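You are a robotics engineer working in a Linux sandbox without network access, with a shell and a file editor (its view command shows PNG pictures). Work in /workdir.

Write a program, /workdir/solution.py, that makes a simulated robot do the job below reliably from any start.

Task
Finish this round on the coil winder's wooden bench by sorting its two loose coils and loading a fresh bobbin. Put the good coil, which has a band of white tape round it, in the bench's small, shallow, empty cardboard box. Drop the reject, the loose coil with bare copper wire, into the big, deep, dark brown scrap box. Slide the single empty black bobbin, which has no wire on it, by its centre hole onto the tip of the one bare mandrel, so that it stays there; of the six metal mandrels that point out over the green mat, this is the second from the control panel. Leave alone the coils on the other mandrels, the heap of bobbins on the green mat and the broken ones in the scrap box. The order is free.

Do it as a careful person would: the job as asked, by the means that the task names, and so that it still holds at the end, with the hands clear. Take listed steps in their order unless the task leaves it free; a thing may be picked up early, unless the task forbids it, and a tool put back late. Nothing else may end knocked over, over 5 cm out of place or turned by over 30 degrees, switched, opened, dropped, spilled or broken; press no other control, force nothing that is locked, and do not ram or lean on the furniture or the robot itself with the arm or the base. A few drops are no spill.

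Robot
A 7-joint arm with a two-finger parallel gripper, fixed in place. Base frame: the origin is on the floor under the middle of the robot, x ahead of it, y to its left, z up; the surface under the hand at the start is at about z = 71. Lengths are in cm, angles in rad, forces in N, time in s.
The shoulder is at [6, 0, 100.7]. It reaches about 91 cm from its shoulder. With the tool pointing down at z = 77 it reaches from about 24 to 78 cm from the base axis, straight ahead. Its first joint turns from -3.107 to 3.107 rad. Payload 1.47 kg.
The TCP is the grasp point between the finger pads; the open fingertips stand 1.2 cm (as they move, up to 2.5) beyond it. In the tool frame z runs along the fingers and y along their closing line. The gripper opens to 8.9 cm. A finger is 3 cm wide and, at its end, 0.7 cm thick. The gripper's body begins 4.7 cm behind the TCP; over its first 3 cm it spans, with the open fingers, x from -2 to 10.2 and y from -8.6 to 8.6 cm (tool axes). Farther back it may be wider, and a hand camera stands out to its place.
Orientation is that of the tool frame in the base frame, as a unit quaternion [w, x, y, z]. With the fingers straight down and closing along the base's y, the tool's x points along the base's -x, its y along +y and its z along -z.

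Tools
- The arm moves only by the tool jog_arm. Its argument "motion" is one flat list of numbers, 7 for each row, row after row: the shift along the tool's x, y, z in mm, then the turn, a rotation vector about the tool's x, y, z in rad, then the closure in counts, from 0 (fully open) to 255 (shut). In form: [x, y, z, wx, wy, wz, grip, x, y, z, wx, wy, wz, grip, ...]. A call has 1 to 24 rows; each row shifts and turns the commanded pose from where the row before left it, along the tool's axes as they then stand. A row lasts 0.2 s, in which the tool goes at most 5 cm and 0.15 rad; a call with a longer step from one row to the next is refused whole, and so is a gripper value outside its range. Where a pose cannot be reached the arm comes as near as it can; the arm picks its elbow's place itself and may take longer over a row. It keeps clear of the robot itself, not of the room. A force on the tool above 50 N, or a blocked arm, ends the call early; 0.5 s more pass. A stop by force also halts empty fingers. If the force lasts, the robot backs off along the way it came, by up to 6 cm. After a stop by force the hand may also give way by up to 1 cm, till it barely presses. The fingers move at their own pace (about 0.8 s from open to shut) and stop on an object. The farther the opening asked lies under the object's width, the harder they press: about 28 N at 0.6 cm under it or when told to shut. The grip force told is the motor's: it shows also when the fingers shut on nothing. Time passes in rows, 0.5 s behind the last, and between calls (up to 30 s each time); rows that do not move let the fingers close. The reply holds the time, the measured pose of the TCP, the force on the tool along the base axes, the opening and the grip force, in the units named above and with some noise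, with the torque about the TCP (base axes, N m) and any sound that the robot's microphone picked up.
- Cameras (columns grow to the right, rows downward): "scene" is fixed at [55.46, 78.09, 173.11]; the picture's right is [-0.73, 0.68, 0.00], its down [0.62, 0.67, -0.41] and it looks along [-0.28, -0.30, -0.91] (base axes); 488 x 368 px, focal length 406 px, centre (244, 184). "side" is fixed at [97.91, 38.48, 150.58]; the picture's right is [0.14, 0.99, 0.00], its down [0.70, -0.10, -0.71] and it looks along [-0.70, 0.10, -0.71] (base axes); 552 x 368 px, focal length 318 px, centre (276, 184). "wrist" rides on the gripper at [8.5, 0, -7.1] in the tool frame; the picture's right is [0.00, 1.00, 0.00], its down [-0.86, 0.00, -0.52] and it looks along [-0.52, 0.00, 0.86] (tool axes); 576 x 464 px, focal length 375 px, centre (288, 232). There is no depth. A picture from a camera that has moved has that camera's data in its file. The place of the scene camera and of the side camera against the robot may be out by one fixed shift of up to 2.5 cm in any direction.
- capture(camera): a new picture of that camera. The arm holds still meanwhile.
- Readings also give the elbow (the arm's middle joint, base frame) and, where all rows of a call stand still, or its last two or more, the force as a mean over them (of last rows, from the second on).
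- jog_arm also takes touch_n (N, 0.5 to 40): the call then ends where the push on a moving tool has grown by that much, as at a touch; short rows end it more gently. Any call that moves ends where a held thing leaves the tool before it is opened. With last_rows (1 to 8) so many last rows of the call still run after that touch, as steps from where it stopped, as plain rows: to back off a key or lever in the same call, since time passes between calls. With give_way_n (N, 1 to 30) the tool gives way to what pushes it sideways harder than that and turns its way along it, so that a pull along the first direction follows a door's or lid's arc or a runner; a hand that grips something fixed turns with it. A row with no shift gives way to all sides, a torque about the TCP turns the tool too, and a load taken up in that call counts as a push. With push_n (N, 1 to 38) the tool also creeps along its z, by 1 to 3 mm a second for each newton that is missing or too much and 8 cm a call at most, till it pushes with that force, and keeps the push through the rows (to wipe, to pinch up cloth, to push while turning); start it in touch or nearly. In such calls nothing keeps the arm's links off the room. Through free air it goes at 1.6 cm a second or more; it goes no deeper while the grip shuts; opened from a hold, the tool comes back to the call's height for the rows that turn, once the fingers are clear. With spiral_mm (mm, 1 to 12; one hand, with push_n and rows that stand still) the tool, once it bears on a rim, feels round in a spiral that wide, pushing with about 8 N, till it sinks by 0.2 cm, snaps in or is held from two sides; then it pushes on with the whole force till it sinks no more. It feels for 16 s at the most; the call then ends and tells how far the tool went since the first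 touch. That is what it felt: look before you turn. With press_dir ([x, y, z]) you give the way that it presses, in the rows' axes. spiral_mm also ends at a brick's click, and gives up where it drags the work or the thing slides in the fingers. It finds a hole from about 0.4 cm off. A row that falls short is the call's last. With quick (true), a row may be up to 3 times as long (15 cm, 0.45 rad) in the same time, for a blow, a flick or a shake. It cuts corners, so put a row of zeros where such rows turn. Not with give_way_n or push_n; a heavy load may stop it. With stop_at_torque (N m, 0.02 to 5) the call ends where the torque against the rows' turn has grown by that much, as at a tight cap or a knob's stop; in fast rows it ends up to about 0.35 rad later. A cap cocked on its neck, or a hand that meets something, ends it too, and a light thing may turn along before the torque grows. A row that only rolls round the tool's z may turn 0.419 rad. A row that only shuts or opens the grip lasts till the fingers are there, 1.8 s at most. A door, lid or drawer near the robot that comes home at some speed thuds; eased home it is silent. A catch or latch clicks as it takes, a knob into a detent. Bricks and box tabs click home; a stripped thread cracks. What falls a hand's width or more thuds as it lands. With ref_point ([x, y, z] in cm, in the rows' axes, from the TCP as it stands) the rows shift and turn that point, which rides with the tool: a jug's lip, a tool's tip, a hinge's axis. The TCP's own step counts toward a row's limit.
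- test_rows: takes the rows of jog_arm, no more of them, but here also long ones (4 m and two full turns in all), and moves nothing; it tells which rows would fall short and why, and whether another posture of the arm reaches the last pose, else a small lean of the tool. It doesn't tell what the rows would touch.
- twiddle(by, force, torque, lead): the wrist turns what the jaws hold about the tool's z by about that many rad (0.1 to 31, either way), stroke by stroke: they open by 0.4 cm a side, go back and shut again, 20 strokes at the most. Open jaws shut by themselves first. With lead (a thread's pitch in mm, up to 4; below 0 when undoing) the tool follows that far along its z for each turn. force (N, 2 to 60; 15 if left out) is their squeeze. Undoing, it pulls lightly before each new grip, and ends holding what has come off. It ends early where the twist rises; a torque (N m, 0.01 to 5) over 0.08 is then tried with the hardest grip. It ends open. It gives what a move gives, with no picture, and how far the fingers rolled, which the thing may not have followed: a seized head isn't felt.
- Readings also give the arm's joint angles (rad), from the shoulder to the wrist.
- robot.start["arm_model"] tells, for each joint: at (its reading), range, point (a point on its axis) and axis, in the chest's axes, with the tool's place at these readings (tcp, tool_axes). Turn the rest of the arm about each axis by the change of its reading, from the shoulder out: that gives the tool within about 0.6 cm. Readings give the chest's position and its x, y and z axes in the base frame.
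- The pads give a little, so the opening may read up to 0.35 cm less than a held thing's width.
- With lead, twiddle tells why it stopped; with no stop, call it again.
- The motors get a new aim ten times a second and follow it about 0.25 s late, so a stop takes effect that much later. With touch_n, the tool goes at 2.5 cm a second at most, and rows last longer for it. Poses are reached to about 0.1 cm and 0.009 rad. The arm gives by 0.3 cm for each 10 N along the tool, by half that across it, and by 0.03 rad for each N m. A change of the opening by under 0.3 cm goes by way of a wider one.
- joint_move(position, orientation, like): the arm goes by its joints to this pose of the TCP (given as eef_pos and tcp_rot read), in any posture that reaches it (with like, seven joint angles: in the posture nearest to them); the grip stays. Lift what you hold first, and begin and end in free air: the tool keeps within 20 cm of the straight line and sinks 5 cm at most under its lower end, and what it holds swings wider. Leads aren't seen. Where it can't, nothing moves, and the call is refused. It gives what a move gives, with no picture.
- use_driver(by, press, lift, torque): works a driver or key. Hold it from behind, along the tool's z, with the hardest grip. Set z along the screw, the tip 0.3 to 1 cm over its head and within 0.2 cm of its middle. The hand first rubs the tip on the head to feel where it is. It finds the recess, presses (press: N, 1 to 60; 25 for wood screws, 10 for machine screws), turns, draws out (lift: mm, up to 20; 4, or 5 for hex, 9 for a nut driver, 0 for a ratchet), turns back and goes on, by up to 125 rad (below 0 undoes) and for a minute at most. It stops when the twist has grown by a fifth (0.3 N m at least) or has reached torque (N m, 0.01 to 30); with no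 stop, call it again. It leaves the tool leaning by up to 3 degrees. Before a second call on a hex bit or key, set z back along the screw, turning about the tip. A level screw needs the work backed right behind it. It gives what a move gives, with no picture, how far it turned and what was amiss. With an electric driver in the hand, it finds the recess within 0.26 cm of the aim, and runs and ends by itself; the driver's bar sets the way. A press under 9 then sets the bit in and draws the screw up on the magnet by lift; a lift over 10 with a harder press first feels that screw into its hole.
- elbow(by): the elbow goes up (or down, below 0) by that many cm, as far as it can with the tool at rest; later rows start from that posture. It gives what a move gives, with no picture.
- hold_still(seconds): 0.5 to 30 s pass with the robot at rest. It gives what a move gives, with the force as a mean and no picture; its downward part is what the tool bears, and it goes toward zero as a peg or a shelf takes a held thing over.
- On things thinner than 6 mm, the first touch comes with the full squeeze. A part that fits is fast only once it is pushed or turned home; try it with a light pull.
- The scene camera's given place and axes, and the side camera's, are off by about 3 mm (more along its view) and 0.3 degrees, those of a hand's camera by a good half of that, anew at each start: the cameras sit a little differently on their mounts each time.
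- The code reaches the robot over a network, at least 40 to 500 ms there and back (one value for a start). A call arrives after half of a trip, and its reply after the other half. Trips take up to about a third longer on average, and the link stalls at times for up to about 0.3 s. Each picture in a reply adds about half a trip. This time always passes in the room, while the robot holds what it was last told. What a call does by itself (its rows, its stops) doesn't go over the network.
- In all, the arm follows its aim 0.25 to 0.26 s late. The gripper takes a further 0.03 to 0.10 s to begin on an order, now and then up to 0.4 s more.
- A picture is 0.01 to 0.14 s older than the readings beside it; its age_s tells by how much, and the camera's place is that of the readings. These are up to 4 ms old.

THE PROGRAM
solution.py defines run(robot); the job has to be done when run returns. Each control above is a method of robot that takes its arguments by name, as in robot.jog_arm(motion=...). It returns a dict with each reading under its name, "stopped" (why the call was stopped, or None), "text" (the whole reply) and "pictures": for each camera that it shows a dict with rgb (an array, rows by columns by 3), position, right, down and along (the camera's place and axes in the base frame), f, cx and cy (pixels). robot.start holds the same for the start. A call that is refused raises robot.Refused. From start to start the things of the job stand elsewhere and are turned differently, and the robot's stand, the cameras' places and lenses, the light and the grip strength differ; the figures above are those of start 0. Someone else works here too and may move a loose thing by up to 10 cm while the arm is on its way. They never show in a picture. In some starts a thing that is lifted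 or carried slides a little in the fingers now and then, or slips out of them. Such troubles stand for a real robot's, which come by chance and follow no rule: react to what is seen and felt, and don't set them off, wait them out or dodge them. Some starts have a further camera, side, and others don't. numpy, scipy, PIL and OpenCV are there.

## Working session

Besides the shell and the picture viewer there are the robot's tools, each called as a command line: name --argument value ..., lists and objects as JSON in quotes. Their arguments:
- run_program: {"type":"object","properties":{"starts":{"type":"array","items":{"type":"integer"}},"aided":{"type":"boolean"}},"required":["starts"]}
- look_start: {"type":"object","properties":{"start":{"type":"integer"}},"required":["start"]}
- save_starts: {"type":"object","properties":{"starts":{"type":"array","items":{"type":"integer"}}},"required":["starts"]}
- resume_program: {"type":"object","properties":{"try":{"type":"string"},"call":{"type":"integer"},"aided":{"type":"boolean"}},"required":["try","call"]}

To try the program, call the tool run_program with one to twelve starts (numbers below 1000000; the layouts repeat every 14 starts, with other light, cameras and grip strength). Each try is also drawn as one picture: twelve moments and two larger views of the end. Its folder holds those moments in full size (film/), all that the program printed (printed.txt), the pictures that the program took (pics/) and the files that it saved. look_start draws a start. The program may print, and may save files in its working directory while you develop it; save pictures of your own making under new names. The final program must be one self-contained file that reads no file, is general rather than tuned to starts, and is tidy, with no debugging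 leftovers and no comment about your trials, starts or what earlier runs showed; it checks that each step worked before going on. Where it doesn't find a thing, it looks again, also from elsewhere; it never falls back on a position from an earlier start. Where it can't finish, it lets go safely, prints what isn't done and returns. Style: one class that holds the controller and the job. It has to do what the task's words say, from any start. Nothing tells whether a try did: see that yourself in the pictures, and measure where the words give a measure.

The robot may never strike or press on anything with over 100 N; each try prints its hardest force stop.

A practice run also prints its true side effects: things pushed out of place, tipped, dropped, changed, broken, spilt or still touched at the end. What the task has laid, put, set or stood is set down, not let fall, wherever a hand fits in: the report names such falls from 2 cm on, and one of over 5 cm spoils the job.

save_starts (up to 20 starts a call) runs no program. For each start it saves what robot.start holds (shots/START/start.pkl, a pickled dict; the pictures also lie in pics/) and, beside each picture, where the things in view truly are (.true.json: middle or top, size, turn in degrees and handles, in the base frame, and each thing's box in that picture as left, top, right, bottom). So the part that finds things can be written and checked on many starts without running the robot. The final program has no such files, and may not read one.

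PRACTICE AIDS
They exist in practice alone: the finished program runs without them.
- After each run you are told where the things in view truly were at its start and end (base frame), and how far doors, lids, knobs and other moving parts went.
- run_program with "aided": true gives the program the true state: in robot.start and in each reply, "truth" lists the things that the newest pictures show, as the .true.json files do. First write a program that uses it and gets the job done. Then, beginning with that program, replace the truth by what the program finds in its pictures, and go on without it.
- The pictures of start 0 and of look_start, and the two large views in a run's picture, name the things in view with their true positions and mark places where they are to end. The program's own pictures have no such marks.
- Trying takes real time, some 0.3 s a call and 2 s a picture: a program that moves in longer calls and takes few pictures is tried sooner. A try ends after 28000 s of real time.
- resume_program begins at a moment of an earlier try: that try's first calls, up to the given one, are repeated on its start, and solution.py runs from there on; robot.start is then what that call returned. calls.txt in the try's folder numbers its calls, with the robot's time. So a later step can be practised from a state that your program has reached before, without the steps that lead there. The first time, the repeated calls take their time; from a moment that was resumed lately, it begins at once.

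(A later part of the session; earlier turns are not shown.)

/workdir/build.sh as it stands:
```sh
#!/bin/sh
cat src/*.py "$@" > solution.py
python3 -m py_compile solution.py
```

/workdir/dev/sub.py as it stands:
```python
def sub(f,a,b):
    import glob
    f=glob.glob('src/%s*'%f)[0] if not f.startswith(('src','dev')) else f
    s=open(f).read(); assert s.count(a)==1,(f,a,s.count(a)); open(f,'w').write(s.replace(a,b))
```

```bash
cd /workdir; cat src/50_motion.py src/60_see.py
```

```text
class CoilRound:
    """The arm's controller and the job.  A step that goes wrong raises RuntimeError."""

    def __init__(self, robot):
        self.robot = robot
        start, model = robot.start, robot.start["arm_model"]
        chest, chest_axes = np.array(start["chest position"]), np.array(start["chest axes"])
        self.pivots, self.hinges = chest + model["point"] @ chest_axes, model["axis"] @ chest_axes
        self.model_pose = chest + model["tcp"] @ chest_axes, (model["tool_axes"] @ chest_axes).T
        self.model_joints = np.array(model["at"])
        self.limits = np.transpose(model["range"]) + [[0.15], [-0.15]]
        self.shoulder = self.pivots[1]
        self.closure = 0
        self.holding = self.held_squarely = False
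        self.under_way = False  # the part was lifted, and it is not yet known where it came to rest
        self.grip = None  # the held part's centre in the tool frame, and its pitch
        self.way_out = []  # poses to go back through, the last first
        self.corner = self.yaw = self.wood = self.tip = None
        self.boxes, self.parts, self.viewpoints, self.missed_grasps = {}, [], [], []
        self.counts = {}  # for each coil, the parts that were in its box before
        self.lifted, self.done = set(), set()
        self.note(start)

    # ------------------------------------------------------------ plain moves

    def note(self, reply):
        w, x, y, z = reply["tcp_rot"]
        self.pose = np.array(reply["eef_pos"]), Rotation.from_quat([x, y, z, w]).as_matrix()
        self.gap = reply["finger_gap"]
        self.joints = np.array(reply["joint angles"])
        self.force = np.array(reply.get("mean force", reply["wrist_force"]))
        self.aim = self.pose
        if self.holding and self.gap < 1.2:
            self.holding = False
            raise RuntimeError("the part slipped out of the fingers")

    def rows(self, poses):
        rows, (position, axes) = [], self.aim
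        for next_position, next_axes in poses:
            rows += [*10 * (next_position - position) @ axes,
                     *Rotation.from_matrix(axes.T @ next_axes).as_rotvec(), self.closure]
            position, axes = next_position, next_axes
        return [float(number) for number in rows]

    def jog(self, poses, **options):
        """One call through the poses; returns why it was stopped, or None."""
        reply = self.robot.jog_arm(motion=self.rows(poses), **options)
        self.note(reply)
        if not reply["stopped"]:
            self.aim = poses[-1]
        return reply["stopped"]

    def move(self, goal, step=ROW_SHIFT, **options):
        """Go straight to the goal; with touch_n, True tells that a touch ended the move.
        The aim is trimmed by a part of the miss that is left."""
        poses = line(self.aim, goal, step)
        for first in range(0, len(poses), CALL_ROWS):
            stopped = self.jog(poses[first:first + CALL_ROWS], **options)
            if stopped and options:
                return True
            miss, skew = self.pose[0] - self.aim[0], turn_between(self.aim[1], self.pose[1])
            if stopped or np.linalg.norm(miss) > 1 or np.linalg.norm(skew) > 0.06:
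                self.aim = self.pose
                raise RuntimeError(f"the arm fell short of its path ({stopped})")
            self.aim = self.aim[0] + 0.4 * miss, turn(0.4 * skew) @ self.aim[1]
        return False

    def settle(self, goal, tolerance=0.08):
        """Move to the goal, and again until the measured pose meets it."""
        for _ in range(5):
            self.move(goal, step=1.0)
            if np.linalg.norm(self.pose[0] - goal[0]) < tolerance and angle_between(self.pose[1], goal[1]) < 0.012:
                return

    def set_gap(self, gap):
        closure = round(255 * (1 - gap / FULL_GAP))
        if closure != self.closure:
            self.holding = False
            self.closure = closure
            self.jog([self.aim])

    def open_hand(self, gap=FULL_GAP):
        """Come out into the open and, unless a part is held, open the fingers."""
        self.back_out()
        if not self.holding:
            self.set_gap(gap)

    def picture(self, camera="wrist"):
        shown = self.robot.capture(camera=camera)["pictures"][camera]
        return prepared(shown, self.pose if camera == "wrist" else None, self.gap)

    # ------------------------------------------------------------ planned moves

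    def on_bench(self, x, y, z):
        """A point of the bench frame in the base frame."""
        return self.corner + x * heading(self.yaw) + y * heading(self.yaw + QUARTER) + (z - MAT_Z) * UP

    def solids(self, parts=True, without=None):
        solids = [block(self.corner, self.yaw, ranges) for ranges in FIXTURES]
        solids += [block((0, 0), 0, ranges) for ranges in STAND]
        for box in self.boxes.values():
            solids += box_walls(box)
        return solids + [part_block(part.centre) for part in self.parts if parts and part is not without]

    def twist(self, pose):
        """The hand's yaw against the arm's; the last joint's stops lie near plus and minus pi."""
        return wrap(hand_yaw(pose[1]) - bearing(pose[0] - self.shoulder))

    def in_reach(self, pose):
        """A quick test of the wrist's distance from the shoulder, and of the twist."""
        position, axes = pose
        arm = position - 24.7 * axes[:, 2] - self.shoulder
        along = arm @ axes[:, 2]
        stretch = np.hypot(along, np.linalg.norm(arm - along * axes[:, 2]) - 7.6)
        return stretch < MAX_STRETCH and abs(self.twist(pose)) < MAX_TWIST

    def effort(self, pose):
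        """A small cost for turning far and for coming near the last joint's stops."""
        twist = self.twist(pose)
        return 0.1 * abs(twist + self.joints[6]) + 0.3 * max(0, abs(twist) - 2)

    def skeleton(self, joints):
        """The TCP's pose at these joint angles, and a point on each joint's axis."""
        axes, shift, points = np.eye(3), np.zeros(3), []
        for pivot, step in zip(self.pivots, turn(self.hinges * (joints - self.model_joints)[:, None])):
            points.append(axes @ pivot + shift)
            shift = shift + axes @ (pivot - step @ pivot)
            axes = axes @ step
        return (axes @ self.model_pose[0] + shift, axes @ self.model_pose[1]), points

    def posture(self, pose, seed):
        """Joint angles near the seed that reach the pose, or None."""
        def miss(joints):
            position, axes = self.skeleton(joints)[0]
            return np.r_[position - pose[0], 30 * turn_between(pose[1], axes),
                         (joints - seed) * [0.03, 0.03, 0.5, 0.03, 0.03, 0.03, 0.03]]

        seed = np.clip(seed, self.limits[0] + 0.01, self.limits[1] - 0.01)
        fit = least_squares(miss, seed, bounds=self.limits, ftol=1e-3, max_nfev=60)
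        return fit.x if np.linalg.norm(fit.fun[:6]) < 0.2 else None

    def postures(self, plan):
        """Elbow-up postures for the plan's first pose from which the others are in easy reach."""
        twist, azimuth = self.twist(plan[0]), bearing(plan[0][0] - self.shoulder)
        seeds = [(azimuth, 0.4, 0, 1.7, 0, 0.9, -twist)]
        if plan[0][1][2, 2] > -0.7:
            seeds += [(azimuth - 0.7 * swivel, 0.7, swivel, 1.7, 2.3 * side, 0.9, -2.4 * side)
                      for swivel in (0, 0.4, -0.4, 0.8, -0.8) for side in (1, -1)]
        found = []
        for seed in seeds:
            along = [self.posture(plan[0], np.array(seed))]
            for pose in plan[1:]:
                along.append(None if along[-1] is None else self.posture(pose, along[-1]))
            if along[-1] is not None and along[0][5] > -0.5 and np.abs(np.diff(along, axis=0)).max(initial=0) < 1:
                joints, bend, roll = along[0], np.min(along, axis=0)[5], np.abs(along)[:, [4, 6]].max()
                cost = 0.3 * np.abs(joints - self.joints).max() + abs(joints[2])
                if abs(joints[2]) < 1:
                    found.append((cost + 5 * max(0, 0.5 - bend) + 5 * max(0, roll - 2.6), joints))
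        return [joints for _, joints in sorted(found, key=lambda option: option[0])]

    def detours(self, goal, joints):
        """Lists of postures that lead to the goal: at once, over the top, by the open bench."""
        yield [joints]
        for height in (85, 91, 98, 107):
            leave = [self.posture(raised(self.pose, height), self.joints)] if self.pose[0][2] < height - 2 else []
            enter = [self.posture(raised(goal, height), joints)] if goal[0][2] < height - 2 else []
            for stations in (leave, enter, leave + enter):
                yield stations + [joints]
        for height, x in product((92, 104), (12, -6, 30)):
            place = self.on_bench(x, -22, height)
            leave, enter = (self.posture(raised(backed(pose, 5), height - 4), seed)
                            for pose, seed in ((self.pose, self.joints), (goal, joints)))
            hubs = [self.posture((place, pose[1]), seed) for pose, seed in ((self.pose, self.joints), (goal, joints))]
            for stations in (hubs[:1], hubs[1:], [leave], [enter], [leave, enter], [leave, *hubs, enter]):
                yield stations + [joints]

    def arm_clearance(self, path, solids):
        """The least free room round the hand and the forearm in these postures."""
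        poses, points = zip(*(self.skeleton(joints) for joints in path))
        points = np.array(points)
        forearm = points[:, 5] + np.linspace(0, 0.6, 4)[:, None, None] * (points[:, 3] - points[:, 5])
        return min(clearance(poses, self.gap, solids).min(), distance_to(solids, forearm).min() - 6)

    def route(self, goal, joints):
        """The postures, a short joint move apart, of a clear way to the goal, or None."""
        solids = self.solids() + [block(self.corner, self.yaw, ((-60, 90), (-40, 40), (60, BENCH_Z + 1.5)))]
        room = min(MARGIN, self.arm_clearance([self.joints, joints], solids) - 0.4)
        for stations in self.detours(goal, joints):
            if any(station is None for station in stations):
                continue
            hops = [self.joints]
            for station in stations:
                hops += list(np.linspace(hops[-1], station, int(np.max(np.abs(station - hops[-1]) / HOP)) + 2)[1:])
            if all(self.arm_clearance(np.linspace(*leg, 14), solids) >= room for leg in zip(hops, hops[1:])):
                return hops[1:]
        return None

    def travel(self, plans, purpose):
        """Go to the first pose of the first plan, a list of poses, that the arm can carry out."""
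        self.back_out()
        for plan in plans[:15]:
            for joints in self.postures(plan):
                hops = self.route(plan[0], joints)
                if hops and all(self.hop(plan[0] if hop is hops[-1] else self.skeleton(hop)[0], hop) for hop in hops):
                    return plan
        raise RuntimeError(f"no clear way {purpose}")

    def back_out(self):
        """Leave a tight place the way the hand came."""
        while self.way_out:
            self.move(self.way_out.pop())

    def hop(self, pose, joints):
        """One short joint move; False if the arm refuses it or takes another posture."""
        x, y, z, w = Rotation.from_matrix(pose[1]).as_quat().tolist()
        try:
            reply = self.robot.joint_move(position=pose[0].tolist(), orientation=[w, x, y, z], like=joints.tolist())
        except self.robot.Refused:
            return False
        self.note(reply)
        if reply["stopped"] or np.linalg.norm(self.pose[0] - pose[0]) > 1:
            raise RuntimeError(f"the arm fell short of its path ({reply['stopped']})")
        self.aim = pose
        return np.abs(self.joints - joints).max() < 0.4

    def look(self, target, views, avoid=()):
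        """A wrist picture of the target from the cheapest of the views (cost, distance, yaw, slant,
        tilt) that is free, in reach and not near a camera place in `avoid`."""
        solids, options = self.solids(), []
        screens = [solid for solid in solids if distance_to([solid], target) > 0.5]
        for cost, *view in views:
            pose = view_pose(target, *view)
            eye = pose[0] + pose[1] @ CAMERA
            if not self.in_reach(pose) or clearance([pose], self.gap, solids)[0] < MARGIN:
                continue
            sight = target + np.linspace(0.08, 1, 40)[:, None] * (eye - target)
            cost += 3 * max(0, 1.5 - distance_to(screens, sight).min()) + self.effort(pose)
            cost += sum(max(0, 3 - np.linalg.norm(eye - place) / 6) for place in avoid)
            options.append((cost, pose))
        options.sort(key=lambda option: option[0])
        self.travel([[pose] for _, pose in options], "to look")
        return self.picture()

    def look_down(self, target, slant, avoid=()):
        """A picture of the target from well above, best with this slant toward the machine."""
        views = [(abs(side) + abs(change) + 0.05 * nearer, 44 - nearer, self.yaw + QUARTER + side,
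                  slant + change, slant + change + 0.5)
                 for side in (0, -0.5, 0.5, -1, 1) for change in (0, 0.25, -0.3, -0.6) for nearer in (0, 8)]
        return self.look(target, views, avoid)

    def look_aslant(self, centre, avoid=()):
        """A close picture of a part that shows its core between the flanges."""
        choices = (0, 22, -0.82, 0), (0.5, 32, -0.8, 0), (1.5, 26, -0.55, 0), (2, 25, 0.75, 1.1), (3, 26, -0.25, 0)
        views = [(cost, distance, yaw, slant, tilt) for yaw in np.arange(24) * np.pi / 12
                 for cost, distance, slant, tilt in choices]
        return self.look(centre, views, avoid)


    # ------------------------------------------------------------ finding things

    def find_bench(self):
        """Find the mat with any camera; swing the arm aside if none shows it."""
        position, axes = self.pose
        for swing in (0, 0.5, -0.5):
            spin = turn(swing * UP)
            self.move((self.shoulder + spin @ (position - self.shoulder), spin @ axes))
            for camera in sorted(self.robot.start["pictures"]):
                corner, yaw, quality = find_mat(self.picture(camera))
                if quality > 0.65:
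                    self.corner, self.yaw = corner, yaw
                    return
        raise RuntimeError("the green mat is not in sight")

    def bench_grid(self, xs, ys, z, step):
        return level_grid(self.on_bench(0, 0, z), self.yaw, np.arange(*xs, step), np.arange(*ys, step))

    def overview(self, avoid):
        """Pictures of the whole bench, from which the mat, the wood's tint and the boxes are measured."""
        self.open_hand()
        stops = [self.on_bench(x, y, BENCH_Z + 2) for x, y in ((-14, -8), (10, -20), (38, -24))]
        if np.linalg.norm(stops[2] - self.pose[0]) < np.linalg.norm(stops[0] - self.pose[0]):
            stops.reverse()
        pictures = [self.look_down(stop, 0.2, avoid) for stop in stops]
        corner, yaw, quality = fit_mat(pictures, self.corner, self.yaw)
        if quality > 0.7:
            self.corner, self.yaw = corner, yaw
        grid = self.bench_grid((-28, 62), (-38, -3), BENCH_Z, 1.0)
        tints = [sample(each, each.warmth, grid)[sample(each, each.free, grid) > 0.99] for each in pictures]
        self.wood = np.median(np.concatenate(tints))
        places, found = self.bench_grid((-30, 65), (-38, 12), BENCH_Z, 5.0), []
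        for shape in (SCRAP, PACKING):
            box = find_box(pictures, self.wood, shape, places, found)
            if box.quality > 0.45:
                found.append(box)
                self.boxes[shape.name] = box
        return pictures

    def loose_spots(self, picture, floor):
        """The picture's view of the open bench, or of the mat short of the heap, and what may be parts there."""
        xs, ys = OPEN_GROUND[floor]
        points = seen_points(picture, floor + 0.5)
        ground = distance_to([block(self.corner, self.yaw, (xs, ys, (floor, floor + 1)))], points) < 0
        for box in self.boxes.values():
            ground &= ~in_box(box, points, 1)
        solids = [(centre, axes, half + 0.3) for centre, axes, half in self.solids(parts=False)]
        view = on_ground(picture, ground & ~screened(solids, picture.position, points))
        return view, spots(view, self.bench_grid(xs, ys, floor + 1, 0.2))

    def part_at(self, picture, near, floor):
        """The part that the picture shows within 2.5 cm of this point, or None."""
        view, found = self.loose_spots(picture, floor)
        return fit_part(view, next((spot for spot in found if np.linalg.norm(spot - near) < 2.5), near), floor)

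    def contents(self, picture, box):
        """The places of the parts that the picture shows in the box."""
        points, span = seen_points(picture, box.floor + 1), np.arange(-14, 14, 0.2)
        view = on_ground(picture, in_box(box, points) & ~screened(box_walls(box), picture.position, points), even=False)
        return spots(view, level_grid(np.r_[box.centre[:2], box.floor + 1], 0, span, span))

    def inspect(self, pictures, floor, avoid):
        """Look closely at all that may be a part in the pictures, and note which is which."""
        places, kinds = [], [kind for kind in KINDS if kind not in self.done]
        for spot in (spot for picture in pictures for spot in self.loose_spots(picture, floor)[1]):
            if all(np.linalg.norm(spot - place) > 2.2 for place in places):
                places.append(spot)
        for place in places[:8]:
            picture = self.look_aslant(place, avoid)
            self.viewpoints.append(picture.position)
            part = self.part_at(picture, place, floor)
            if part is not None and part.looks is not None:
                part.kind = max(kinds, key=part.looks.get)
                self.parts.append(part)

    def locate(self, kind):
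        """The part of this kind; if none is known, search the bench, each time from other places."""
        self.viewpoints = []
        for search in range(4):
            rivals = [part for part in self.parts if part.kind == kind]
            sure = len(rivals) == 1 and (kind in self.lifted or rivals[0].looks[kind] > 0.6)
            if rivals and len(self.boxes) == 2 and (sure or search == 3):
                return max(rivals, key=lambda part: part.looks[kind])
            if search < 3:
                avoid, self.parts = list(self.viewpoints), []
                pictures = self.overview(avoid)
                self.viewpoints += [picture.position for picture in pictures]
                if len(self.boxes) == 2:
                    self.inspect(pictures, BENCH_Z, avoid)
                if kind in self.lifted and not any(part.kind == kind for part in self.parts):
                    self.inspect([self.look_down(self.on_bench(13, 4, MAT_Z), 0.7, avoid)], MAT_Z, avoid)
        raise LookupError(f"the {kind} is nowhere in sight" if len(self.boxes) == 2 else "a box is nowhere in sight")

    def measure_box(self, shape):
        """Look into a box from above: where it stands now, and the places of the parts in it."""
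        self.open_hand()
        avoid = []
        for _ in range(3):
            box = self.boxes[shape.name]
            picture = self.look_down(np.r_[box.centre[:2], BENCH_Z + 2], 0.0, avoid)
            span, others = np.arange(-12, 13, 3), [other for other in self.boxes.values() if other is not box]
            seen = find_box([picture], self.wood, shape, level_grid(box.centre, 0, span, span), others)
            if seen.quality > 0.45:
                self.boxes[shape.name] = seen
            if seen.quality > 0.45 and np.linalg.norm(seen.centre - box.centre) < 3:
                seen.contents = self.contents(picture, seen)
                return seen
            if seen.quality <= 0.45:
                avoid.append(picture.position)
        raise RuntimeError(f"the {shape.name} is not where it was")

    def box_stands(self, box):
        """Whether the box, seen from where the hand is, is still in its place."""
        seen = fit_box([self.picture()], self.wood, box, [(box.centre, box.yaw)])
        return seen.quality > 0.25 and np.linalg.norm(seen.centre - box.centre) < 1.5 and abs(seen.yaw - box.yaw) < 0.12

    def measure_mandrel(self, level):
        """The bare mandrel's tip, from three pictures taken with the hand level."""
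        near, pictures = self.on_bench(*MANDREL_TIP) if self.tip is None else self.tip, []
        for side in (-4, 4, 0):
            self.move(backed((near + side * level[:, 1], level), 8.5 if side else 7))
            pictures.append(self.picture())
        tip, contrast = fit_mandrel(pictures, near, level)
        if contrast < 2.2:
            raise RuntimeError("the bare mandrel is not where it should be")
        return tip

    def held_bobbin(self):
        """Measure the bobbin's centre in the tool frame, and its pitch about the tool's y."""
        (centre, pitch), (position, axes) = self.grip, self.pose
        centre, change, contrast = fit_bobbin(self.picture(), position + axes @ centre, axes @ pitched(pitch))
        self.grip = (centre - position) @ axes, pitch + change
        if contrast < 1.9 or abs(self.grip[1]) > 0.35:
            raise RuntimeError("the bobbin sits badly in the fingers")
        return self.grip

    def depth_on_mandrel(self, level):
        """How far the tip reaches into a bobbin that hangs on it (0 if that is unclear), or None if
        there is none: a bobbin hides the bright holder behind the tip."""
        self.move(backed((self.tip, level), 7))
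        picture = self.picture()
        patches = cuboid((0.7, 0.85), (-0.8, -0.7, 0.7, 0.8), [0]), cuboid((1.8, 2.1), (-1, 1), [1.82])
        holder, plate = (np.median(sample(picture, picture.light, self.tip + patch[None] @ level.T)) for patch in patches)
        if holder > plate - 0.82:
            return None
        centre, _, contrast = fit_bobbin(picture, self.tip + 0.4 * level[:, 2], level)
        eye, sight = (picture.position - self.tip) @ level, (centre - picture.position) @ level
        _, aside, inward = eye - sight * eye[0] / sight[0]
        return inward + PART_HEIGHT / 2 if contrast > 1.6 and abs(aside) < 0.25 else 0.0
```

```bash
cd /workdir; cat src/70_job.py; cat dev/log.py dev/x_drop.py dev/x_mat.py dev/sub.py dev/v.py; cat lg.sh; ls runs | tail -50
```

```text
    # ------------------------------------------------------------ picking and placing

    def grasps(self, part):
        """Plans (pose above, grasp pose) for a part, the best first."""
        solids, options = self.solids(without=part), []
        skews, leans = [0] if part.lying else [0, -0.3, 0.3, -0.6, 0.6], [0, -0.2, 0.2, -0.4, 0.4, -0.7, 0.7, 0.95, 1.2]
        for quarter, skew, lean, roll in product(range(4), skews, leans, (0, -0.22, 0.22)):
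            yaw = part.yaw + quarter * QUARTER + skew
            axes = hand_axes(yaw, lean * heading(yaw) + roll * heading(yaw + QUARTER))
            height = part.floor + 0.1 - (FINGER_ENDS @ axes[2]).min()
            middle = part.centre + 1.6 * lean * abs(lean) * heading(yaw)
            grasp = backed((middle, axes), (middle[2] - height) / axes[2, 2])
            way = [backed(grasp, distance) for distance in (6, 4, 2, 0)]
            if not (self.in_reach(way[0]) and self.in_reach(grasp)):
                continue
            room = clearance(way, PICK_GAP, solids).min()
            cost = 3 * abs(lean) + 5 * abs(roll) + 1.5 * abs(skew) + self.effort(grasp) - min(room, 2)
            cost += sum(angle_between(axes, missed) < 0.5 for missed in self.missed_grasps)
            if part.kind == BOBBIN:
                cost += 0.5 * any((skew, lean, roll)) + 3 * abs(part.axis @ axes[:, 1])
            if room > 0.3:
                options.append((cost + 0.1 * (quarter % 2 == 0), [way[0], grasp]))
        return [plan for _, plan in sorted(options, key=lambda option: option[0])]

    def pick(self, part):
        """Come over the part, see that it is still there, grip it and lift it."""
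        self.open_hand(PICK_GAP)
        for _ in range(3):
            above, grasp = self.travel(self.grasps(part), f"to the {part.kind}")
            seen = self.part_at(self.picture(), part.centre, part.floor)
            if seen is None:
                break
            shift, spin = seen.centre - part.centre, wrap(seen.yaw - part.yaw, np.pi if part.lying else QUARTER)
            steady = seen.lying == part.lying and np.linalg.norm(shift) < 0.7 and abs(spin) < 0.25
            part.centre, part.axis, part.yaw, part.lying = seen.centre, seen.axis, seen.yaw, seen.lying
            if steady:
                self.way_out = [above]
                return self.grip_at((grasp[0] + shift, turn(spin * UP) @ grasp[1]), part)
        raise RuntimeError(f"the {part.kind} is not where it was")

    def grip_at(self, grasp, part):
        self.move(backed(grasp, 4.5))
        blocked = self.move(backed(grasp, 0.5), step=0.5, touch_n=4)
        if not blocked:
            self.settle(grasp, 0.1)
            self.set_gap(0)
        if blocked or not 1.6 < self.gap < 3.1:
            self.missed_grasps.append(grasp[1])
            self.set_gap(PICK_GAP)
            raise RuntimeError(f"the fingers missed the {part.kind}")
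        hole = part.axis @ grasp[1]
        pitch = wrap(np.arctan2(hole[0], hole[2]), np.pi) if abs(hole[1]) < 0.7 else 0.0
        self.grip = (part.centre - grasp[0]) @ grasp[1] * [1, 0, 1], pitch
        self.held_squarely = abs(hole[2]) > 0.995 and abs(wrap(hand_yaw(grasp[1]) - part.yaw, QUARTER)) < 0.1
        self.holding = self.under_way = True
        self.lifted.add(part.kind)
        self.parts = [other for other in self.parts if other is not part]
        self.back_out()

    def lower_and_release(self, low, slack):
        """Go down to the pose, which has to come within the slack before anything is touched; let go."""
        touched = self.move((low[0] - 0.3 * UP, low[1]), step=0.5, touch_n=3)
        if touched and self.pose[0][2] > low[0][2] + slack:
            raise RuntimeError("the hand met something on its way down")
        self.move((self.aim[0] + 0.4 * UP, low[1]))
        self.set_gap(RELEASE_GAP)
        self.back_out()

    def set_down(self):
        """Stand the held part on an open place of the bench, tilting the hand as the grip needs."""
        centre, pitch = self.grip
        tilt = np.clip(wrap(-pitch - 0.6, np.pi) + 0.6, -0.45, 1.2)
        ends = np.vstack([FINGER_ENDS, centre + cuboid((-1.2, 1.2), [0], (-0.95, 0.95)) @ pitched(pitch).T])
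        solids, options = self.solids(), []
        for spot, yaw in product(self.bench_grid((-4, 25), (-32, -11), BENCH_Z, 4).reshape(-1, 3), np.arange(16) * np.pi / 8):
            axes = hand_axes(yaw, tilt * heading(yaw))
            low = spot - axes @ centre * [1, 1, 0] + (0.1 - (ends @ axes[2]).min()) * UP, axes
            plan = [(low[0] + 8 * UP, hand_axes(yaw, min(tilt, 0.7) * heading(yaw))), (low[0] + 4 * UP, axes), low]
            if all(map(self.in_reach, plan)) and clearance(plan, PICK_GAP, solids).min() > MARGIN:
                cost = self.effort(low) + abs(tilt) * abs(self.twist(low)) + 0.03 * np.linalg.norm(low[0] - self.pose[0])
                options.append((cost - 0.5 * min(distance_to(solids, spot), 11), plan))
        *self.way_out, low = self.travel([plan for _, plan in sorted(options, key=lambda option: option[0])], "to the bench")
        self.move(self.way_out[-1])
        self.lower_and_release(low, 2.5)
        self.under_way = False

    def releases(self, box):
        """Plans (pose above the box, pose in it), clear of its contents.  Only the scrap box may be let
        go into from higher up than just over its floor."""
        solids, options = self.solids() + [part_block(spot) for spot in box.contents], []
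        outward, ahead = heading(bearing(box.centre - self.shoulder)), heading(self.yaw + QUARTER)
        swings = [0 * UP] + [lean * way for lean in (0.2, 0.4) for way in (outward, ahead)] + [0.6 * outward]
        places = level_grid(box.centre, box.yaw, *(np.linspace(-0.3, 0.3, 7) * size for size in box.inner)).reshape(-1, 3)
        for swing, yaw in product(swings, box.yaw + np.arange(16) * np.pi / 8):
            axes, lean = hand_axes(yaw, swing), np.linalg.norm(swing)
            lift = (box.floor + 0.1 + 2 * np.sin(lean) - box.centre[2]) * UP - FINGERTIP * axes[:, 2]
            for place in places:
                low = place + lift, axes
                if self.in_reach(low) and self.in_reach(raised(low, box.rim + 9)):
                    cost = 3 * lean + 0.05 * np.linalg.norm(place - box.centre) + self.effort(low)
                    cost += sum(2 * max(0, 5.5 - np.linalg.norm((place - spot)[:2])) for spot in box.contents)
                    options.append((cost, low))
        if not options:
            return []
        costs, lows = zip(*options)
        rises, room, scores = np.arange(box.rim - box.floor + 9, -1, -2).clip(0), np.inf, []
        rises[-1] = 0
        for rise in rises:
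            room = np.minimum(room, clearance([(position + rise * UP, axes) for position, axes in lows], RELEASE_GAP, solids))
            allowed = (room > 1) & (rise <= box.drop)
            scores.append(np.where(allowed, np.add(costs, 0.4 * rise - 2 * np.minimum(room, 2.2)), np.inf))
        heights, best = rises[np.argmin(scores, axis=0)], np.min(scores, axis=0)
        return [[raised(lows[i], box.rim + 9), (lows[i][0] + heights[i] * UP, lows[i][1])]
                for i in np.argsort(best) if np.isfinite(best[i])]

    def put_in(self, shape):
        """Lower the held coil into the box, let go and come out."""
        for _ in range(3):
            box = self.boxes[shape.name]
            high, low = self.travel(self.releases(box), f"into the {box.name}")
            if self.box_stands(box):
                self.settle(high, 0.3)
                self.way_out = [high]
                return self.lower_and_release(low, 1.8)
            self.measure_box(shape)
        raise RuntimeError(f"the {shape.name} is not where it was")

    # ------------------------------------------------------------ loading the mandrel

    def face_mandrel(self):
        """Bring the level hand, camera on top, in front of the mandrel; returns the hand's axes there."""
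        ahead = self.yaw + QUARTER
        tip, level = self.on_bench(*MANDREL_TIP), hand_axes(ahead, QUARTER * heading(ahead))
        if not (self.way_out and angle_between(self.way_out[-1][1], level) < 0.1):
            work = [backed((tip + side * level[:, 1], level), distance)
                    for side, distance in ((0, 12), (-4, 8.5), (4, 8.5), (0, 1.5))]
            tilting = [(work[0][0], hand_axes(ahead, tilt * heading(ahead))) for tilt in (0.8, 1.2)]
            self.way_out = [self.travel([work, tilting + work], "to the mandrel")[0], work[0]]
            self.move(work[0])
        return level

    def press(self, goal, newtons):
        """Push along the mandrel toward the goal in short steps, up to this force, easing off sideways."""
        axis, push = heading(self.yaw + QUARTER), 0
        self.jog([self.aim] * 4)
        rest = self.force
        for _ in range(24):
            load = self.force - rest
            push = -load @ axis
            if (goal[0] - self.pose[0]) @ axis < 0.05 or push > newtons:
                break
            step = np.clip(0.025 * (newtons - push), 0.1, 0.25) * axis + 0.008 * (load + push * axis)
            ahead = self.aim[0] + step, goal[1]
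            self.jog(line(self.aim, ahead, 0.1) + [ahead] * 3)
        self.jog([(self.aim[0] - 0.03 * max(push, 0) * axis, goal[1])])

    def held_bobbin_offset(self, level):
        """Where the mouth of the held bobbin's hole is from the tip: up, sideways and onto the mandrel."""
        centre, pitch = self.held_bobbin()
        mouth = self.pose[0] + self.pose[1] @ (centre + pitched(pitch)[:, 2] * PART_HEIGHT / 2)
        return (mouth - self.tip) @ level

    def slide_on(self):
        """Line the held bobbin up with the mandrel, press it on until it holds, and let go."""
        level = self.face_mandrel()
        self.tip, axis, misses = self.measure_mandrel(level), level[:, 2], 0
        self.held_bobbin()
        for _ in range(8):
            centre, pitch = self.grip
            axes = level @ pitched(-pitch)
            home = self.tip + PART_HEIGHT / 2 * axis - axes @ centre
            self.move((home - 3.2 * axis, axes), step=1.0)
            self.settle((home - 2.4 * axis, axes))
            if np.abs(self.held_bobbin_offset(level)[:2]).max() > 0.12:
                continue
            self.press((home, axes), 12)
            up, aside, depth = self.held_bobbin_offset(level)
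            if depth < 0.45 and np.hypot(up, aside) < 0.3 and misses:
                self.jog([self.aim] * 5, push_n=12, spiral_mm=4, press_dir=(axis @ axes).tolist())
                self.aim = self.pose
                up, aside, depth = self.held_bobbin_offset(level)
            if depth >= 0.45 and np.hypot(up, aside) < 0.4:
                self.set_gap(RELEASE_GAP)
                return self.move((self.pose[0] - 4 * axis, self.pose[1]), step=1.0)
            self.move((self.pose[0] - 1.5 * axis, self.pose[1]), step=1.0)
            misses += 1
        raise RuntimeError("the bobbin does not go onto the mandrel")

    def push_home(self):
        """Push a bobbin that hangs on the mandrel home with the shut fingertips; whether it then sits."""
        level = self.face_mandrel()
        self.move(backed((self.tip, level), 7))
        self.set_gap(0)
        for newtons in (25, 30, 35, None):
            depth = self.depth_on_mandrel(level)
            if depth is None or depth > 1.55 or newtons is None:
                return depth is not None and depth > 1.2
            self.settle(backed((self.tip, level), FINGERTIP + PART_HEIGHT - min(depth, 0.8) + 0.6))
            self.press(backed((self.tip, level), FINGERTIP - 0.4), newtons)

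    # ------------------------------------------------------------ the job

    def deliver(self, kind):
        """Take the part to its place."""
        shape = BOX_FOR.get(kind)
        if not self.holding:
            part = self.locate(kind)
            if shape:
                self.counts.setdefault(kind, len(self.measure_box(shape).contents))
            self.pick(part)
        elif shape:
            self.measure_box(shape)
        else:
            return self.set_down()
        if shape:
            self.put_in(shape)
        elif self.held_squarely:
            self.slide_on()
        else:
            self.set_down()

    def arrived(self, kind):
        """Whether the part, once lifted and let go of, is seen in its place."""
        if self.holding or not self.under_way:
            return False
        if kind == BOBBIN:
            there = self.tip is not None and self.push_home()
        else:
            there = len(self.measure_box(BOX_FOR[kind]).contents) > self.counts[kind]
        self.under_way = False
        return there

    def finish(self, kind):
        """Deliver the part until it is seen in its place; after any trouble, look at the bench anew."""
        self.missed_grasps, self.under_way = [], False
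        for _ in range(12):
            try:
                if self.arrived(kind):
                    return self.done.add(kind)
                self.deliver(kind)
            except (RuntimeError, self.robot.Refused) as trouble:
                print(f"{kind}: {trouble}")
                if not self.holding:
                    self.parts = []
            except LookupError as trouble:
                return print(trouble)

    def empty_hand(self):
        """Set down what is still held; False if that cannot be done."""
        for _ in range(3):
            if self.holding:
                with suppress(RuntimeError, self.robot.Refused):
                    self.set_down()
        return not self.holding

    def run(self):
        try:
            self.find_bench()
            for kind in KINDS:
                self.finish(kind)
                if not self.empty_hand():
                    break
            self.open_hand()
            self.look_down(self.on_bench(10, -20, BENCH_Z), 0.2)
        except (RuntimeError, self.robot.Refused) as trouble:
            print(trouble)
        for kind in KINDS:
            print(f"{kind}: {'done' if kind in self.done else 'NOT DONE'}")


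def run(robot):
    CoilRound(robot).run()


import pickle, sys, builtins, time
def log(*a): builtins.print(*a, file=open("log.txt", "a"))
def print(*a): log("!!", *a); builtins.print(*a) if "NOT" in str(a) or "CRASH" in str(a) or ": done" not in str(a) else None
np.set_printoptions(precision=2, suppress=True, linewidth=200)
def _traced(f, show):
    def g(*a, **k):
        r = f(*a, **k); log("   ." + f.__name__, show(r, *a)); return r
    return g
find_mat = _traced(find_mat, lambda r, *a: "q%.2f" % r[2])
find_box = _traced(find_box, lambda r, *a: "%s %s %.2f q%.2f" % (r.name, r.centre[:2], r.yaw, r.quality))
fit_part = _traced(fit_part, lambda r, *a: r and "%s %.0f ly%d q%.2f %s" % (r.centre, np.degrees(r.yaw), r.lying, r.quality, r.looks and np.array([r.looks[k] for k in KINDS])))
fit_mandrel = _traced(fit_mandrel, lambda r, p, near, level: "%s k%.2f" % ((r[0] - near) @ level, r[1]))
fit_bobbin = _traced(fit_bobbin, lambda r, p, near, axes: "%s pitch %.2f k%.2f" % ((r[0] - near) @ axes, r[1], r[2]))
class Log(CoilRound):
    def __init__(s, robot):
        s.T = {}; s.n = 0; s.clock = 0; s.calls = 0
        super().__init__(robot)
    def note(s, o):
        s.clock = o["clock"]; s.calls += 1
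        if o["stopped"]: log("   [stop %.1f]" % s.clock, o["stopped"][:60 if "as was asked" in o["stopped"] else 250], o["eef_pos"], o["finger_gap"])
        super().note(o)
    def picture(s, camera="wrist"):
        o = s.robot.capture(camera=camera); shown = o["pictures"][camera]
        f = sys._getframe(1); tags = []
        while f and f.f_code.co_name != "run": tags.append(f.f_code.co_name); f = f.f_back
        d = dict(shown); d["rgb"] = cv2.imencode(".png", shown["rgb"][..., ::-1])[1]
        d.update(pose=s.pose if camera == "wrist" else None, gap=s.gap, truth=o.get("truth"), tags=tags, clock=s.clock, kind=getattr(s, "kind", None), corner=s.corner, yaw=s.yaw, holding=s.holding, camera=camera, wood=s.wood, tip=s.tip, grip=s.grip, boxes={k: vars(b) for k, b in s.boxes.items()})
        pickle.dump(d, open("p%03d.pkl" % s.n, "wb")); log("  p%03d" % s.n, *[t for t in tags if t not in ("look", "finish")][:3]); s.n += 1
        return prepared(shown, d["pose"], s.gap)
    def hop(s, pose, joints):
        ok = super().hop(pose, joints)
        if not ok: log("   hop failed", joints, s.joints)
        return ok
    def deliver(s, kind):
        s.kind = kind; log("==", kind, "t=%.0f calls=%d pics=%d" % (s.clock, s.calls, s.n)); super().deliver(kind)
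    def travel(s, plans, purpose):
        if not plans: log("   no plans", purpose)
        plan = super().travel(plans, purpose)
        w = np.arccos(-plan[-1][1][2, 2] * 0.999999)
        log("  ", purpose, [i for i, q in enumerate(plans) if q is plan][0], (plan[-1][0] - s.corner + 80 * UP) @ turn(s.yaw * UP), "tw %.1f lean %.2f" % (s.twist(plan[-1]), w), "room %.1f" % clearance(plan[-1:], s.gap, [q for q in s.solids() if distance_to([q], plan[-1][0] + 2 * plan[-1][1][:, 2]) > 0.3])[0], np.array(s.joints))
        return plan
    def press(s, aim, n):
        super().press(aim, n); log("   press", (s.pose[0] - aim[0]) @ aim[1], s.force @ aim[1])
    def measure_box(s, shape):
        r = super().measure_box(shape); log("   contents", *[c[:2] for c in r.contents]); return r
    def box_stands(s, box):
        r = super().box_stands(box); r or log("!! box moved?"); return r
    def held_bobbin_offset(s, level):
        r = super().held_bobbin_offset(level); log("   offset", r, s.grip[0], "%.2f" % s.grip[1]); return r
    def depth_on_mandrel(s, level):
        r = super().depth_on_mandrel(level); log("   depth", r); return r
Runner = Log
def run(robot):
    s = Runner(robot)
    try: s.run()
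    except Exception:
        import traceback; log(traceback.format_exc()); print("CRASH", traceback.format_exc().splitlines()[-1])
    log("t=%.0f calls=%d pics=%d" % (s.clock, s.calls, s.n))

class Exp(Log):
    """drop each part once, somewhere on its way"""
    def __init__(s, robot):
        super().__init__(robot); s.spilt = set()
        s.rng = np.random.default_rng(int(robot.start["pictures"]["scene"]["rgb"].sum()))
    def spill(s):
        if s.holding and s.kind not in s.spilt:
            s.spilt.add(s.kind); log("## spill", s.kind, (s.pose[0] - s.corner + 80 * UP) @ turn(s.yaw * UP))
            s.robot.jog_arm(motion=[0, 0, 0, 0, 0, 0, 140]); s.robot.jog_arm(motion=[0] * 6 + [255])
    def grip_at(s, grasp, part):
        super().grip_at(grasp, part)
        if s.kind not in s.spilt:
            p, a = s.pose
            try:
                for t in (1.0, 0.8, 0.5):
                    q = (p + s.rng.uniform(2, 6) * UP, hand_axes(hand_yaw(a), t * heading(hand_yaw(a))))
                    if clearance([q], s.gap, s.solids())[0] > 3 and s.posture(q, s.joints) is not None:
                        s.move(q); break
            except RuntimeError as e: log(e)
            s.spill()
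Runner = Exp

class Exp(Log):
    """bobbin only; it slips out near the mandrel"""
    def __init__(s, robot):
        super().__init__(robot); s.spilt = set()
        s.rng = np.random.default_rng(int(robot.start["pictures"]["scene"]["rgb"].sum()) + SEED)
        s.when = s.rng.integers(0, 5)
    def finish(s, kind):
        if kind == BOBBIN: super().finish(kind)
    def spill(s):
        if s.holding and s.kind not in s.spilt:
            s.spilt.add(s.kind); log("## spill", s.kind, (s.pose[0] - s.corner + 80 * UP) @ turn(s.yaw * UP))
            s.robot.jog_arm(motion=[0, 0, 0, 0, 0, 0, 150]); s.robot.jog_arm(motion=[0] * 6 + [255])
    def picture(s, camera="wrist"):
        if s.holding and abs(s.pose[1][2, 2]) < 0.3:
            s.when -= 1
            if s.when < 0: s.spill()
        return super().picture(camera)
Runner = Exp
SEED = 0
def sub(f,a,b):
    import glob
    f=glob.glob('src/%s*'%f)[0] if not f.startswith(('src','dev')) else f
    s=open(f).read(); assert s.count(a)==1,(f,a,s.count(a)); open(f,'w').write(s.replace(a,b))
import sys; sys.path.insert(0,'dev')
from ds import *
ims=[]
for a in sys.argv[2:]:
    if '_' in a: r=a
    else: ims.append(gam(pic(f'runs/{r}/p{int(a):03d}.pkl').rgb))
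save('/tmp/o.png',grid(ims,int(sys.argv[1])))
#!/bin/sh
# notable lines of the logs
for d in "$@"; do echo "# $d"; grep -v 'to look 0\|^==\|as was asked\|^ *File\|^ *[~^]\|^ *self\|^ *return\|^ *raise\|^ *s\.\|^ *plan =\|^ *super\|stop.*force on the tool changed\|^t=\|^done\|to the .* 0 \[\|into the .* 0 \[' $d/log.txt | sed 's/  */ /g; s/.name.: .empty bobbin., //; s/.size.: [^]]*], //; s/, .foot.*//' | cut -c1-${W:-150}; done
002_start0
003_start0
004_start0
005_start0
006_start0
007_start0
008_start0
009_start0
010_start0
011_start10
011_start2
011_start3
011_start7
012_start10
012_start7
013_start0
014_start102
014_start105
014_start108
014_start111
014_start113
014_start120
015_start10
016_start206
016_start218
016_start229
016_start235
016_start249
016_start264
018_start400
018_start401
019_start402
019_start403
019_start404
019_start405
019_start406
019_start407
020_start402
020_start403
020_start404
021_start408
021_start409
021_start410
021_start411
022_start408
022_start409
022_start410
022_start411
```

```bash
cd /workdir; cat dev/ds.py; cat dev/t_spot.py; cat dev/t_acc.py
```

```text
import sys,glob,pickle,json,time,os
sys.path.insert(0,'dev')
import cv2,numpy as np
from types import SimpleNamespace
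from u import grid,save,gam
np.set_printoptions(precision=2, suppress=True, linewidth=200)
def code(*files):
    src=''.join(open(f).read() for f in (files or sorted(glob.glob('src/*.py'))))
    open('/tmp/cur.py','w').write(src)
    import importlib.util
    spec=importlib.util.spec_from_file_location('cur','/tmp/cur.py'); m=importlib.util.module_from_spec(spec); spec.loader.exec_module(m); return m
def pic(f):
    d=pickle.load(open(f,'rb')); d['rgb']=cv2.imdecode(d['rgb'],1)[...,::-1].copy(); d['file']=f
    return SimpleNamespace(**d)
def runs(*pats): 
    return [r for p in (pats or ('01[0-9]_*',)) for r in sorted(glob.glob('runs/'+p)) if os.path.exists(r+'/p000.pkl')]
def pics(run,tag=None):
    out=[pic(f) for f in sorted(glob.glob(run+'/p*.pkl'))]
    return [p for p in out if tag is None or tag in p.tags]
def shot(s,cam='scene'):
    d=pickle.load(open(f'shots/{s}/start.pkl','rb'))
    if cam not in d['pictures']: return None
    p=SimpleNamespace(**d['pictures'][cam]); p.pose=p.gap=None; p.T={}
    for f in glob.glob(f'shots/{s}/pics/*.true.json'):
        for t in json.load(open(f))['things']:
            if t['name']=='empty bobbin' and t['centre'][2]>73: continue
            p.T[t['name']]=t
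    return p
def hdg(a): return np.array([np.cos(a),np.sin(a),0])
def bench(T):
    m=T["second side A mandrel"]; yaw=np.radians(m["yaw"])
    c=np.array(m["top"])-hdg(yaw+np.pi/2)*9.73-hdg(yaw)*12.77; c[2]=80
    return c,yaw
def prep(m,q): 
    d=dict(vars(q)); pose,gap=d.pop('pose'),d.get('gap'); return m.prepared(d,pose,gap)
import sys; sys.path.insert(0,'dev')
from ds import *
m=code()
NAMES = {m.GOOD: "taped coil", m.REJECT: "loosely wound reject coil", m.BOBBIN: "empty bobbin"}
def ctl(q):
    s=object.__new__(m.CoilRound); s.corner,s.yaw=q.corner,q.yaw; s.parts=[]
    s.boxes={k:SimpleNamespace(**b) for k,b in q.boxes.items()}; return s
if __name__=='__main__':
  mode=sys.argv[1]
  for r in runs(*sys.argv[2:]):
    P=pics(r); print(r)
    for i,q in enumerate(P):
        tags=[t for t in q.tags if t!='picture']
        if q.corner is None: continue
        if not q.boxes: q.boxes=next((p.boxes for p in P[i:] if p.boxes),{}); 
        if 'overview' in tags: n=next((p for p in P[i:] if 'overview' not in p.tags),q); q.corner,q.yaw=n.corner,n.yaw
        s=ctl(q); p=prep(m,q); B=lambda x:((x-q.corner)@m.turn(q.yaw*m.UP))[:2]
        f=lambda S:' '.join('(%.0f %.0f %.2f)'%(*B(x),c) for x,c in zip(S,m.spots.scores))
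        if 'o' in mode and 'overview' in tags: print(' ',i,'ov',f(s.loose_spots(p,71.)[1]))
        if 'm' in mode and tags[1:3]==['look_down','locate']: print(' ',i,'mat',f(s.loose_spots(p,80.)[1]))
        if 'b' in mode and 'measure_box' in tags:
            n=P[min(i+1,len(P)-1)]
            b=min((SimpleNamespace(**b) for b in n.boxes.values()),key=lambda b:np.linalg.norm(m.project(p,b.centre)-[288,232]))
            print(' ',i,b.name,f(s.contents(p,b)))
        if 'f' in mode and ('look_aslant' in tags or tags[0]=='pick'):
            for floor in (71.,80.):
                v,S=s.loose_spots(p,floor); sc=m.spots.scores
                if not S: continue
                k=np.argmin([np.linalg.norm(m.project(p,x)-[288,300]) for x in S]); t0=time.time()
                t=m.fit_part(v,S[k],floor)
                print(' ',i,tags[0][:4],'F%d'%floor,'s%.2f'%sc[k],'q%.2f c%.2f'%m.fit_part.q,m.fit_part.all,t and '%s %.0f ly%d %s'%(t.centre[:2],np.degrees(t.yaw)%180,t.lying,t.looks and np.array([t.looks[k] for k in m.KINDS])))
import sys; sys.path.insert(0,'dev')
from t_spot import *
R={}
for r in runs(*sys.argv[1:]):
    A=pics(r)
    for q,k in list(zip(A[3:6],NAMES))+[(p,p.kind) for p in A if p.tags[0]=='recheck']:
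        q.boxes={}; t=q.T[NAMES[k]]; s=ctl(q); p=prep(m,q); c=np.array(t['centre'])
        if c[2]>72.1: continue
        f=s.part_at(p,c,71.)
        if f is None: print(r,q.file,'none'); continue
        R.setdefault((q.tags[0],k),[]).append([np.linalg.norm((f.centre-c)[:2]),abs(np.degrees(m.wrap(f.yaw-np.radians(t['yaw']),np.pi/2))),f.lying,f.quality,f.looks[k] if f.looks else 1,m.fit_part.b])
for k,v in R.items(): v=np.array(v); print(k,len(v),'mean',v.mean(0),'max',v.max(0),'min',v.min(0)[3:])
```

```bash
cd /workdir; python3 - <<'E'
import sys; sys.path.insert(0,'dev')
from sub import sub
sub('40',"    if quality < 0.45 or cover < 0.4:","    if quality < 0.4 or cover < 0.4 or np.linalg.norm((centre - near)[:2]) > 1.4:")
E
python3 dev/t_acc.py '01[1-6]_*'; ./build.sh dev/log.py dev/x_mat.py
```

```text
('look', 'good coil') 18 mean [ 0.19  0.98  0.    0.87  0.88 -0.23] max [ 0.43  3.43  0.    0.89  0.99 -0.05] min [ 0.83  0.73 -0.39]
('look', 'reject coil') 18 mean [ 0.19  1.59  0.    0.9   0.84 -0.82] max [ 0.42  3.85  0.    0.92  0.87 -0.66] min [ 0.85  0.78 -0.97]
('look', 'empty bobbin') 18 mean [ 0.18  1.42  0.    0.93  0.98 -0.86] max [ 0.42  2.72  0.    0.95  1.   -0.74] min [ 0.89  0.89 -1.1 ]
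('recheck', 'good coil') 18 mean [ 0.16  0.55  0.    0.92  1.   -0.26] max [0.35 1.32 0.   0.94 1.   0.03] min [ 0.88  1.   -1.1 ]
('recheck', 'reject coil') 18 mean [ 0.18  0.6   0.    0.91  0.77 -0.77] max [ 0.33  1.73  0.    0.93  0.87 -0.56] min [ 0.86  0.64 -0.99]
('recheck', 'empty bobbin') 11 mean [ 0.17  0.44  0.    0.94  0.95 -0.84] max [ 0.35  1.19  0.    0.96  1.   -0.7 ] min [ 0.91  0.79 -1.  ]
```

run_program --starts '[409,411]'

```text
start 409: the program ran to its end; ended at 683 s after 373 calls; force stops 0; side effects: none; picture: runs/023_start409/film.png
truly, at the start (base frame, cm): taped coil middle [40.9, 58.8, 71.9], turned 2.0 degrees; empty packing box middle [63.3, 37.9, 74.5], turned -1.0 degrees; loosely wound reject coil middle [28.1, 55.8, 71.9], turned -111.0 degrees; brown scrap box middle [1.8, 74.0, 78.0], turned -32.0 degrees; empty bobbin middle [35.4, 36.8, 71.9], turned -101.0 degrees; second side A mandrel top [37.6, 79.8, 94.1], turned 0.0 degrees; emergency stop knob middle [-0.5, 81.0, 94.6], slid to 0.0 (shut 0.0, open 0.7); yellow reset button middle [3.7, 83.0, 93.5], slid to -0.0 (shut 0.0, open 0.4); red stop button middle [7.9, 84.1, 93.3], slid to -0.0 (shut 0.0, open 0.4); broken bobbin middle [1.6, 67.6, 72.3], turned -36.0 degrees
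truly, at the end (base frame, cm): taped coil middle [40.9, 58.8, 71.9], turned 2.0 degrees; empty packing box middle [63.3, 37.9, 74.5], turned -1.0 degrees; loosely wound reject coil middle [28.1, 55.8, 71.9], turned -111.0 degrees; brown scrap box middle [1.8, 74.0, 78.0], turned -32.0 degrees; empty bobbin middle [31.5, 76.8, 81.3], turned -121.0 degrees; second side A mandrel top [37.6, 79.8, 94.1], turned 0.0 degrees; tape strip middle [38.8, 70.7, 80.0], turned 3.0 degrees; wound coil middle [27.6, 79.8, 93.7], turned 0.0 degrees; tape strip middle [52.0, 70.7, 80.0], turned 4.0 degrees; wound coil middle [47.6, 79.8, 93.7], turned 0.0 degrees
truly, parts that move: emergency stop knob slides from 0 (shut) to 7 (open) mm: 0 at the start, 0 to 0 on the way, 0 at the end; yellow reset button slides from 0 (shut) to 4 (open) mm: -0 at the start, -0 to -0 on the way, -0 at the end; red stop button slides from 0 (shut) to 4 (open) mm: -0 at the start, -0 to -0 on the way, -0 at the end; turret clamp lever turns from 0 (shut) to 55 (open) degrees: -0 at the start, -0 to -0 on the way, -0 at the end; green start button slides from 0 (shut) to 4 (open) mm: -0 at the start, -0 to -0 on the way, -0 at the end; tape strip length turns from 0 (shut) to 110 (open) degrees: 0 at the start, -0.1 to 0 on the way, -0.1 at the end; tape strip end turns from 0 (shut) to 110 (open) degrees: -0 at the start, -0 to 71.7 on the way, -0 at the end; tape strip length turns from 0 (shut) to 110 (open) degrees: -0.1 at the start, -0.1 to -0.1 on the way, -0.1 at the end
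empty bobbin: the part slipped out of the fingers
empty bobbin: the empty bobbin is not where it was
empty bobbin: the empty bobbin is not where it was
empty bobbin: the empty bobbin is not where it was
empty bobbin: the empty bobbin is not where it was
empty bobbin: the empty bobbin is not where it was
empty bobbin: the empty bobbin is not where it was
empty bobbin: the empty bobbin is not where it was
empty bobbin: the empty bobbin is not where it was
empty bobbin: the empty bobbin is not where it was
empty bobbin: the empty bobbin is not where it was
empty bobbin: the empty bobbin is not where it was
good coil: NOT DONE
reject coil: NOT DONE
empty bobbin: NOT DONE

start 411: the program ran to its end; ended at 271 s after 178 calls; force stops 0; side effects: none; picture: runs/023_start411/film.png
truly, at the start (base frame, cm): taped coil middle [41.8, 65.0, 71.9], turned -174.0 degrees; empty packing box middle [65.9, 45.7, 74.5], turned -140.0 degrees; loosely wound reject coil middle [18.7, 52.9, 71.9], turned -51.0 degrees; brown scrap box middle [4.8, 68.7, 78.0], turned 87.0 degrees; empty bobbin middle [36.5, 48.6, 71.9], turned 72.0 degrees; second side A mandrel top [37.6, 79.8, 94.1], turned 0.0 degrees; wound coil middle [27.6, 79.8, 93.7], turned 0.0 degrees; tape strip middle [33.0, 70.9, 80.0], turned 4.0 degrees; tape strip middle [34.4, 70.8, 80.0], turned 4.0 degrees; tape strip middle [35.9, 70.9, 80.0], turned 4.0 degrees; tape strip middle [37.4, 70.9, 80.0], turned 4.0 degrees; tape strip middle [38.8, 70.7, 80.0], turned 3.0 degrees; tape strip length middle [35.8, 72.2, 80.0], turned to -0.1 degrees (shut 0.0, open 110.0); tape strip middle [40.2, 70.8, 80.0], turned 3.0 degrees; tape strip length middle [37.3, 72.1, 80.0], turned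 to -0.1 degrees (shut 0.0, open 110.0); tape strip length middle [38.7, 71.9, 80.0], turned to -0.1 degrees (shut 0.0, open 110.0)
truly, at the end (base frame, cm): taped coil middle [41.8, 65.0, 71.9], turned -174.0 degrees; empty packing box middle [65.9, 45.7, 74.5], turned -140.0 degrees; loosely wound reject coil middle [18.7, 52.9, 71.9], turned -51.0 degrees; brown scrap box middle [4.8, 68.7, 78.0], turned 87.0 degrees; empty bobbin middle [37.6, 79.9, 93.7], turned 88.0 degrees; second side A mandrel top [37.6, 79.8, 94.1], turned 0.0 degrees; tape strip middle [38.8, 70.7, 80.0], turned 3.0 degrees; tape strip middle [28.7, 70.7, 80.0], turned 4.0 degrees; tape strip middle [41.8, 70.6, 80.0], turned 3.0 degrees; wound coil middle [27.6, 79.8, 93.7], turned 0.0 degrees; tape strip middle [52.0, 70.7, 80.0], turned 4.0 degrees; wound coil middle [47.6, 79.8, 93.7], turned 0.0 degrees
truly, parts that move: tape strip length turns from 0 (shut) to 110 (open) degrees: -0.1 at the start, -0.1 to -0.1 on the way, -0.1 at the end; tape strip length turns from 0 (shut) to 110 (open) degrees: -0.1 at the start, -0.1 to -0.1 on the way, -0.1 at the end; tape strip length turns from 0 (shut) to 110 (open) degrees: -0.1 at the start, -0.1 to -0.1 on the way, -0.1 at the end; turret clamp lever turns from 0 (shut) to 55 (open) degrees: -0 at the start, -0 to -0 on the way, -0 at the end; tape strip length turns from 0 (shut) to 110 (open) degrees: -0.1 at the start, -0.1 to -0.1 on the way, -0.1 at the end; emergency stop knob slides from 0 (shut) to 7 (open) mm: 0 at the start, 0 to 0 on the way, 0 at the end; red stop button slides from 0 (shut) to 4 (open) mm: -0 at the start, -0 to -0 on the way, -0 at the end; yellow reset button slides from 0 (shut) to 4 (open) mm: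 -0 at the start, -0 to -0 on the way, -0 at the end
empty bobbin: the part slipped out of the fingers
good coil: NOT DONE
reject coil: NOT DONE
```

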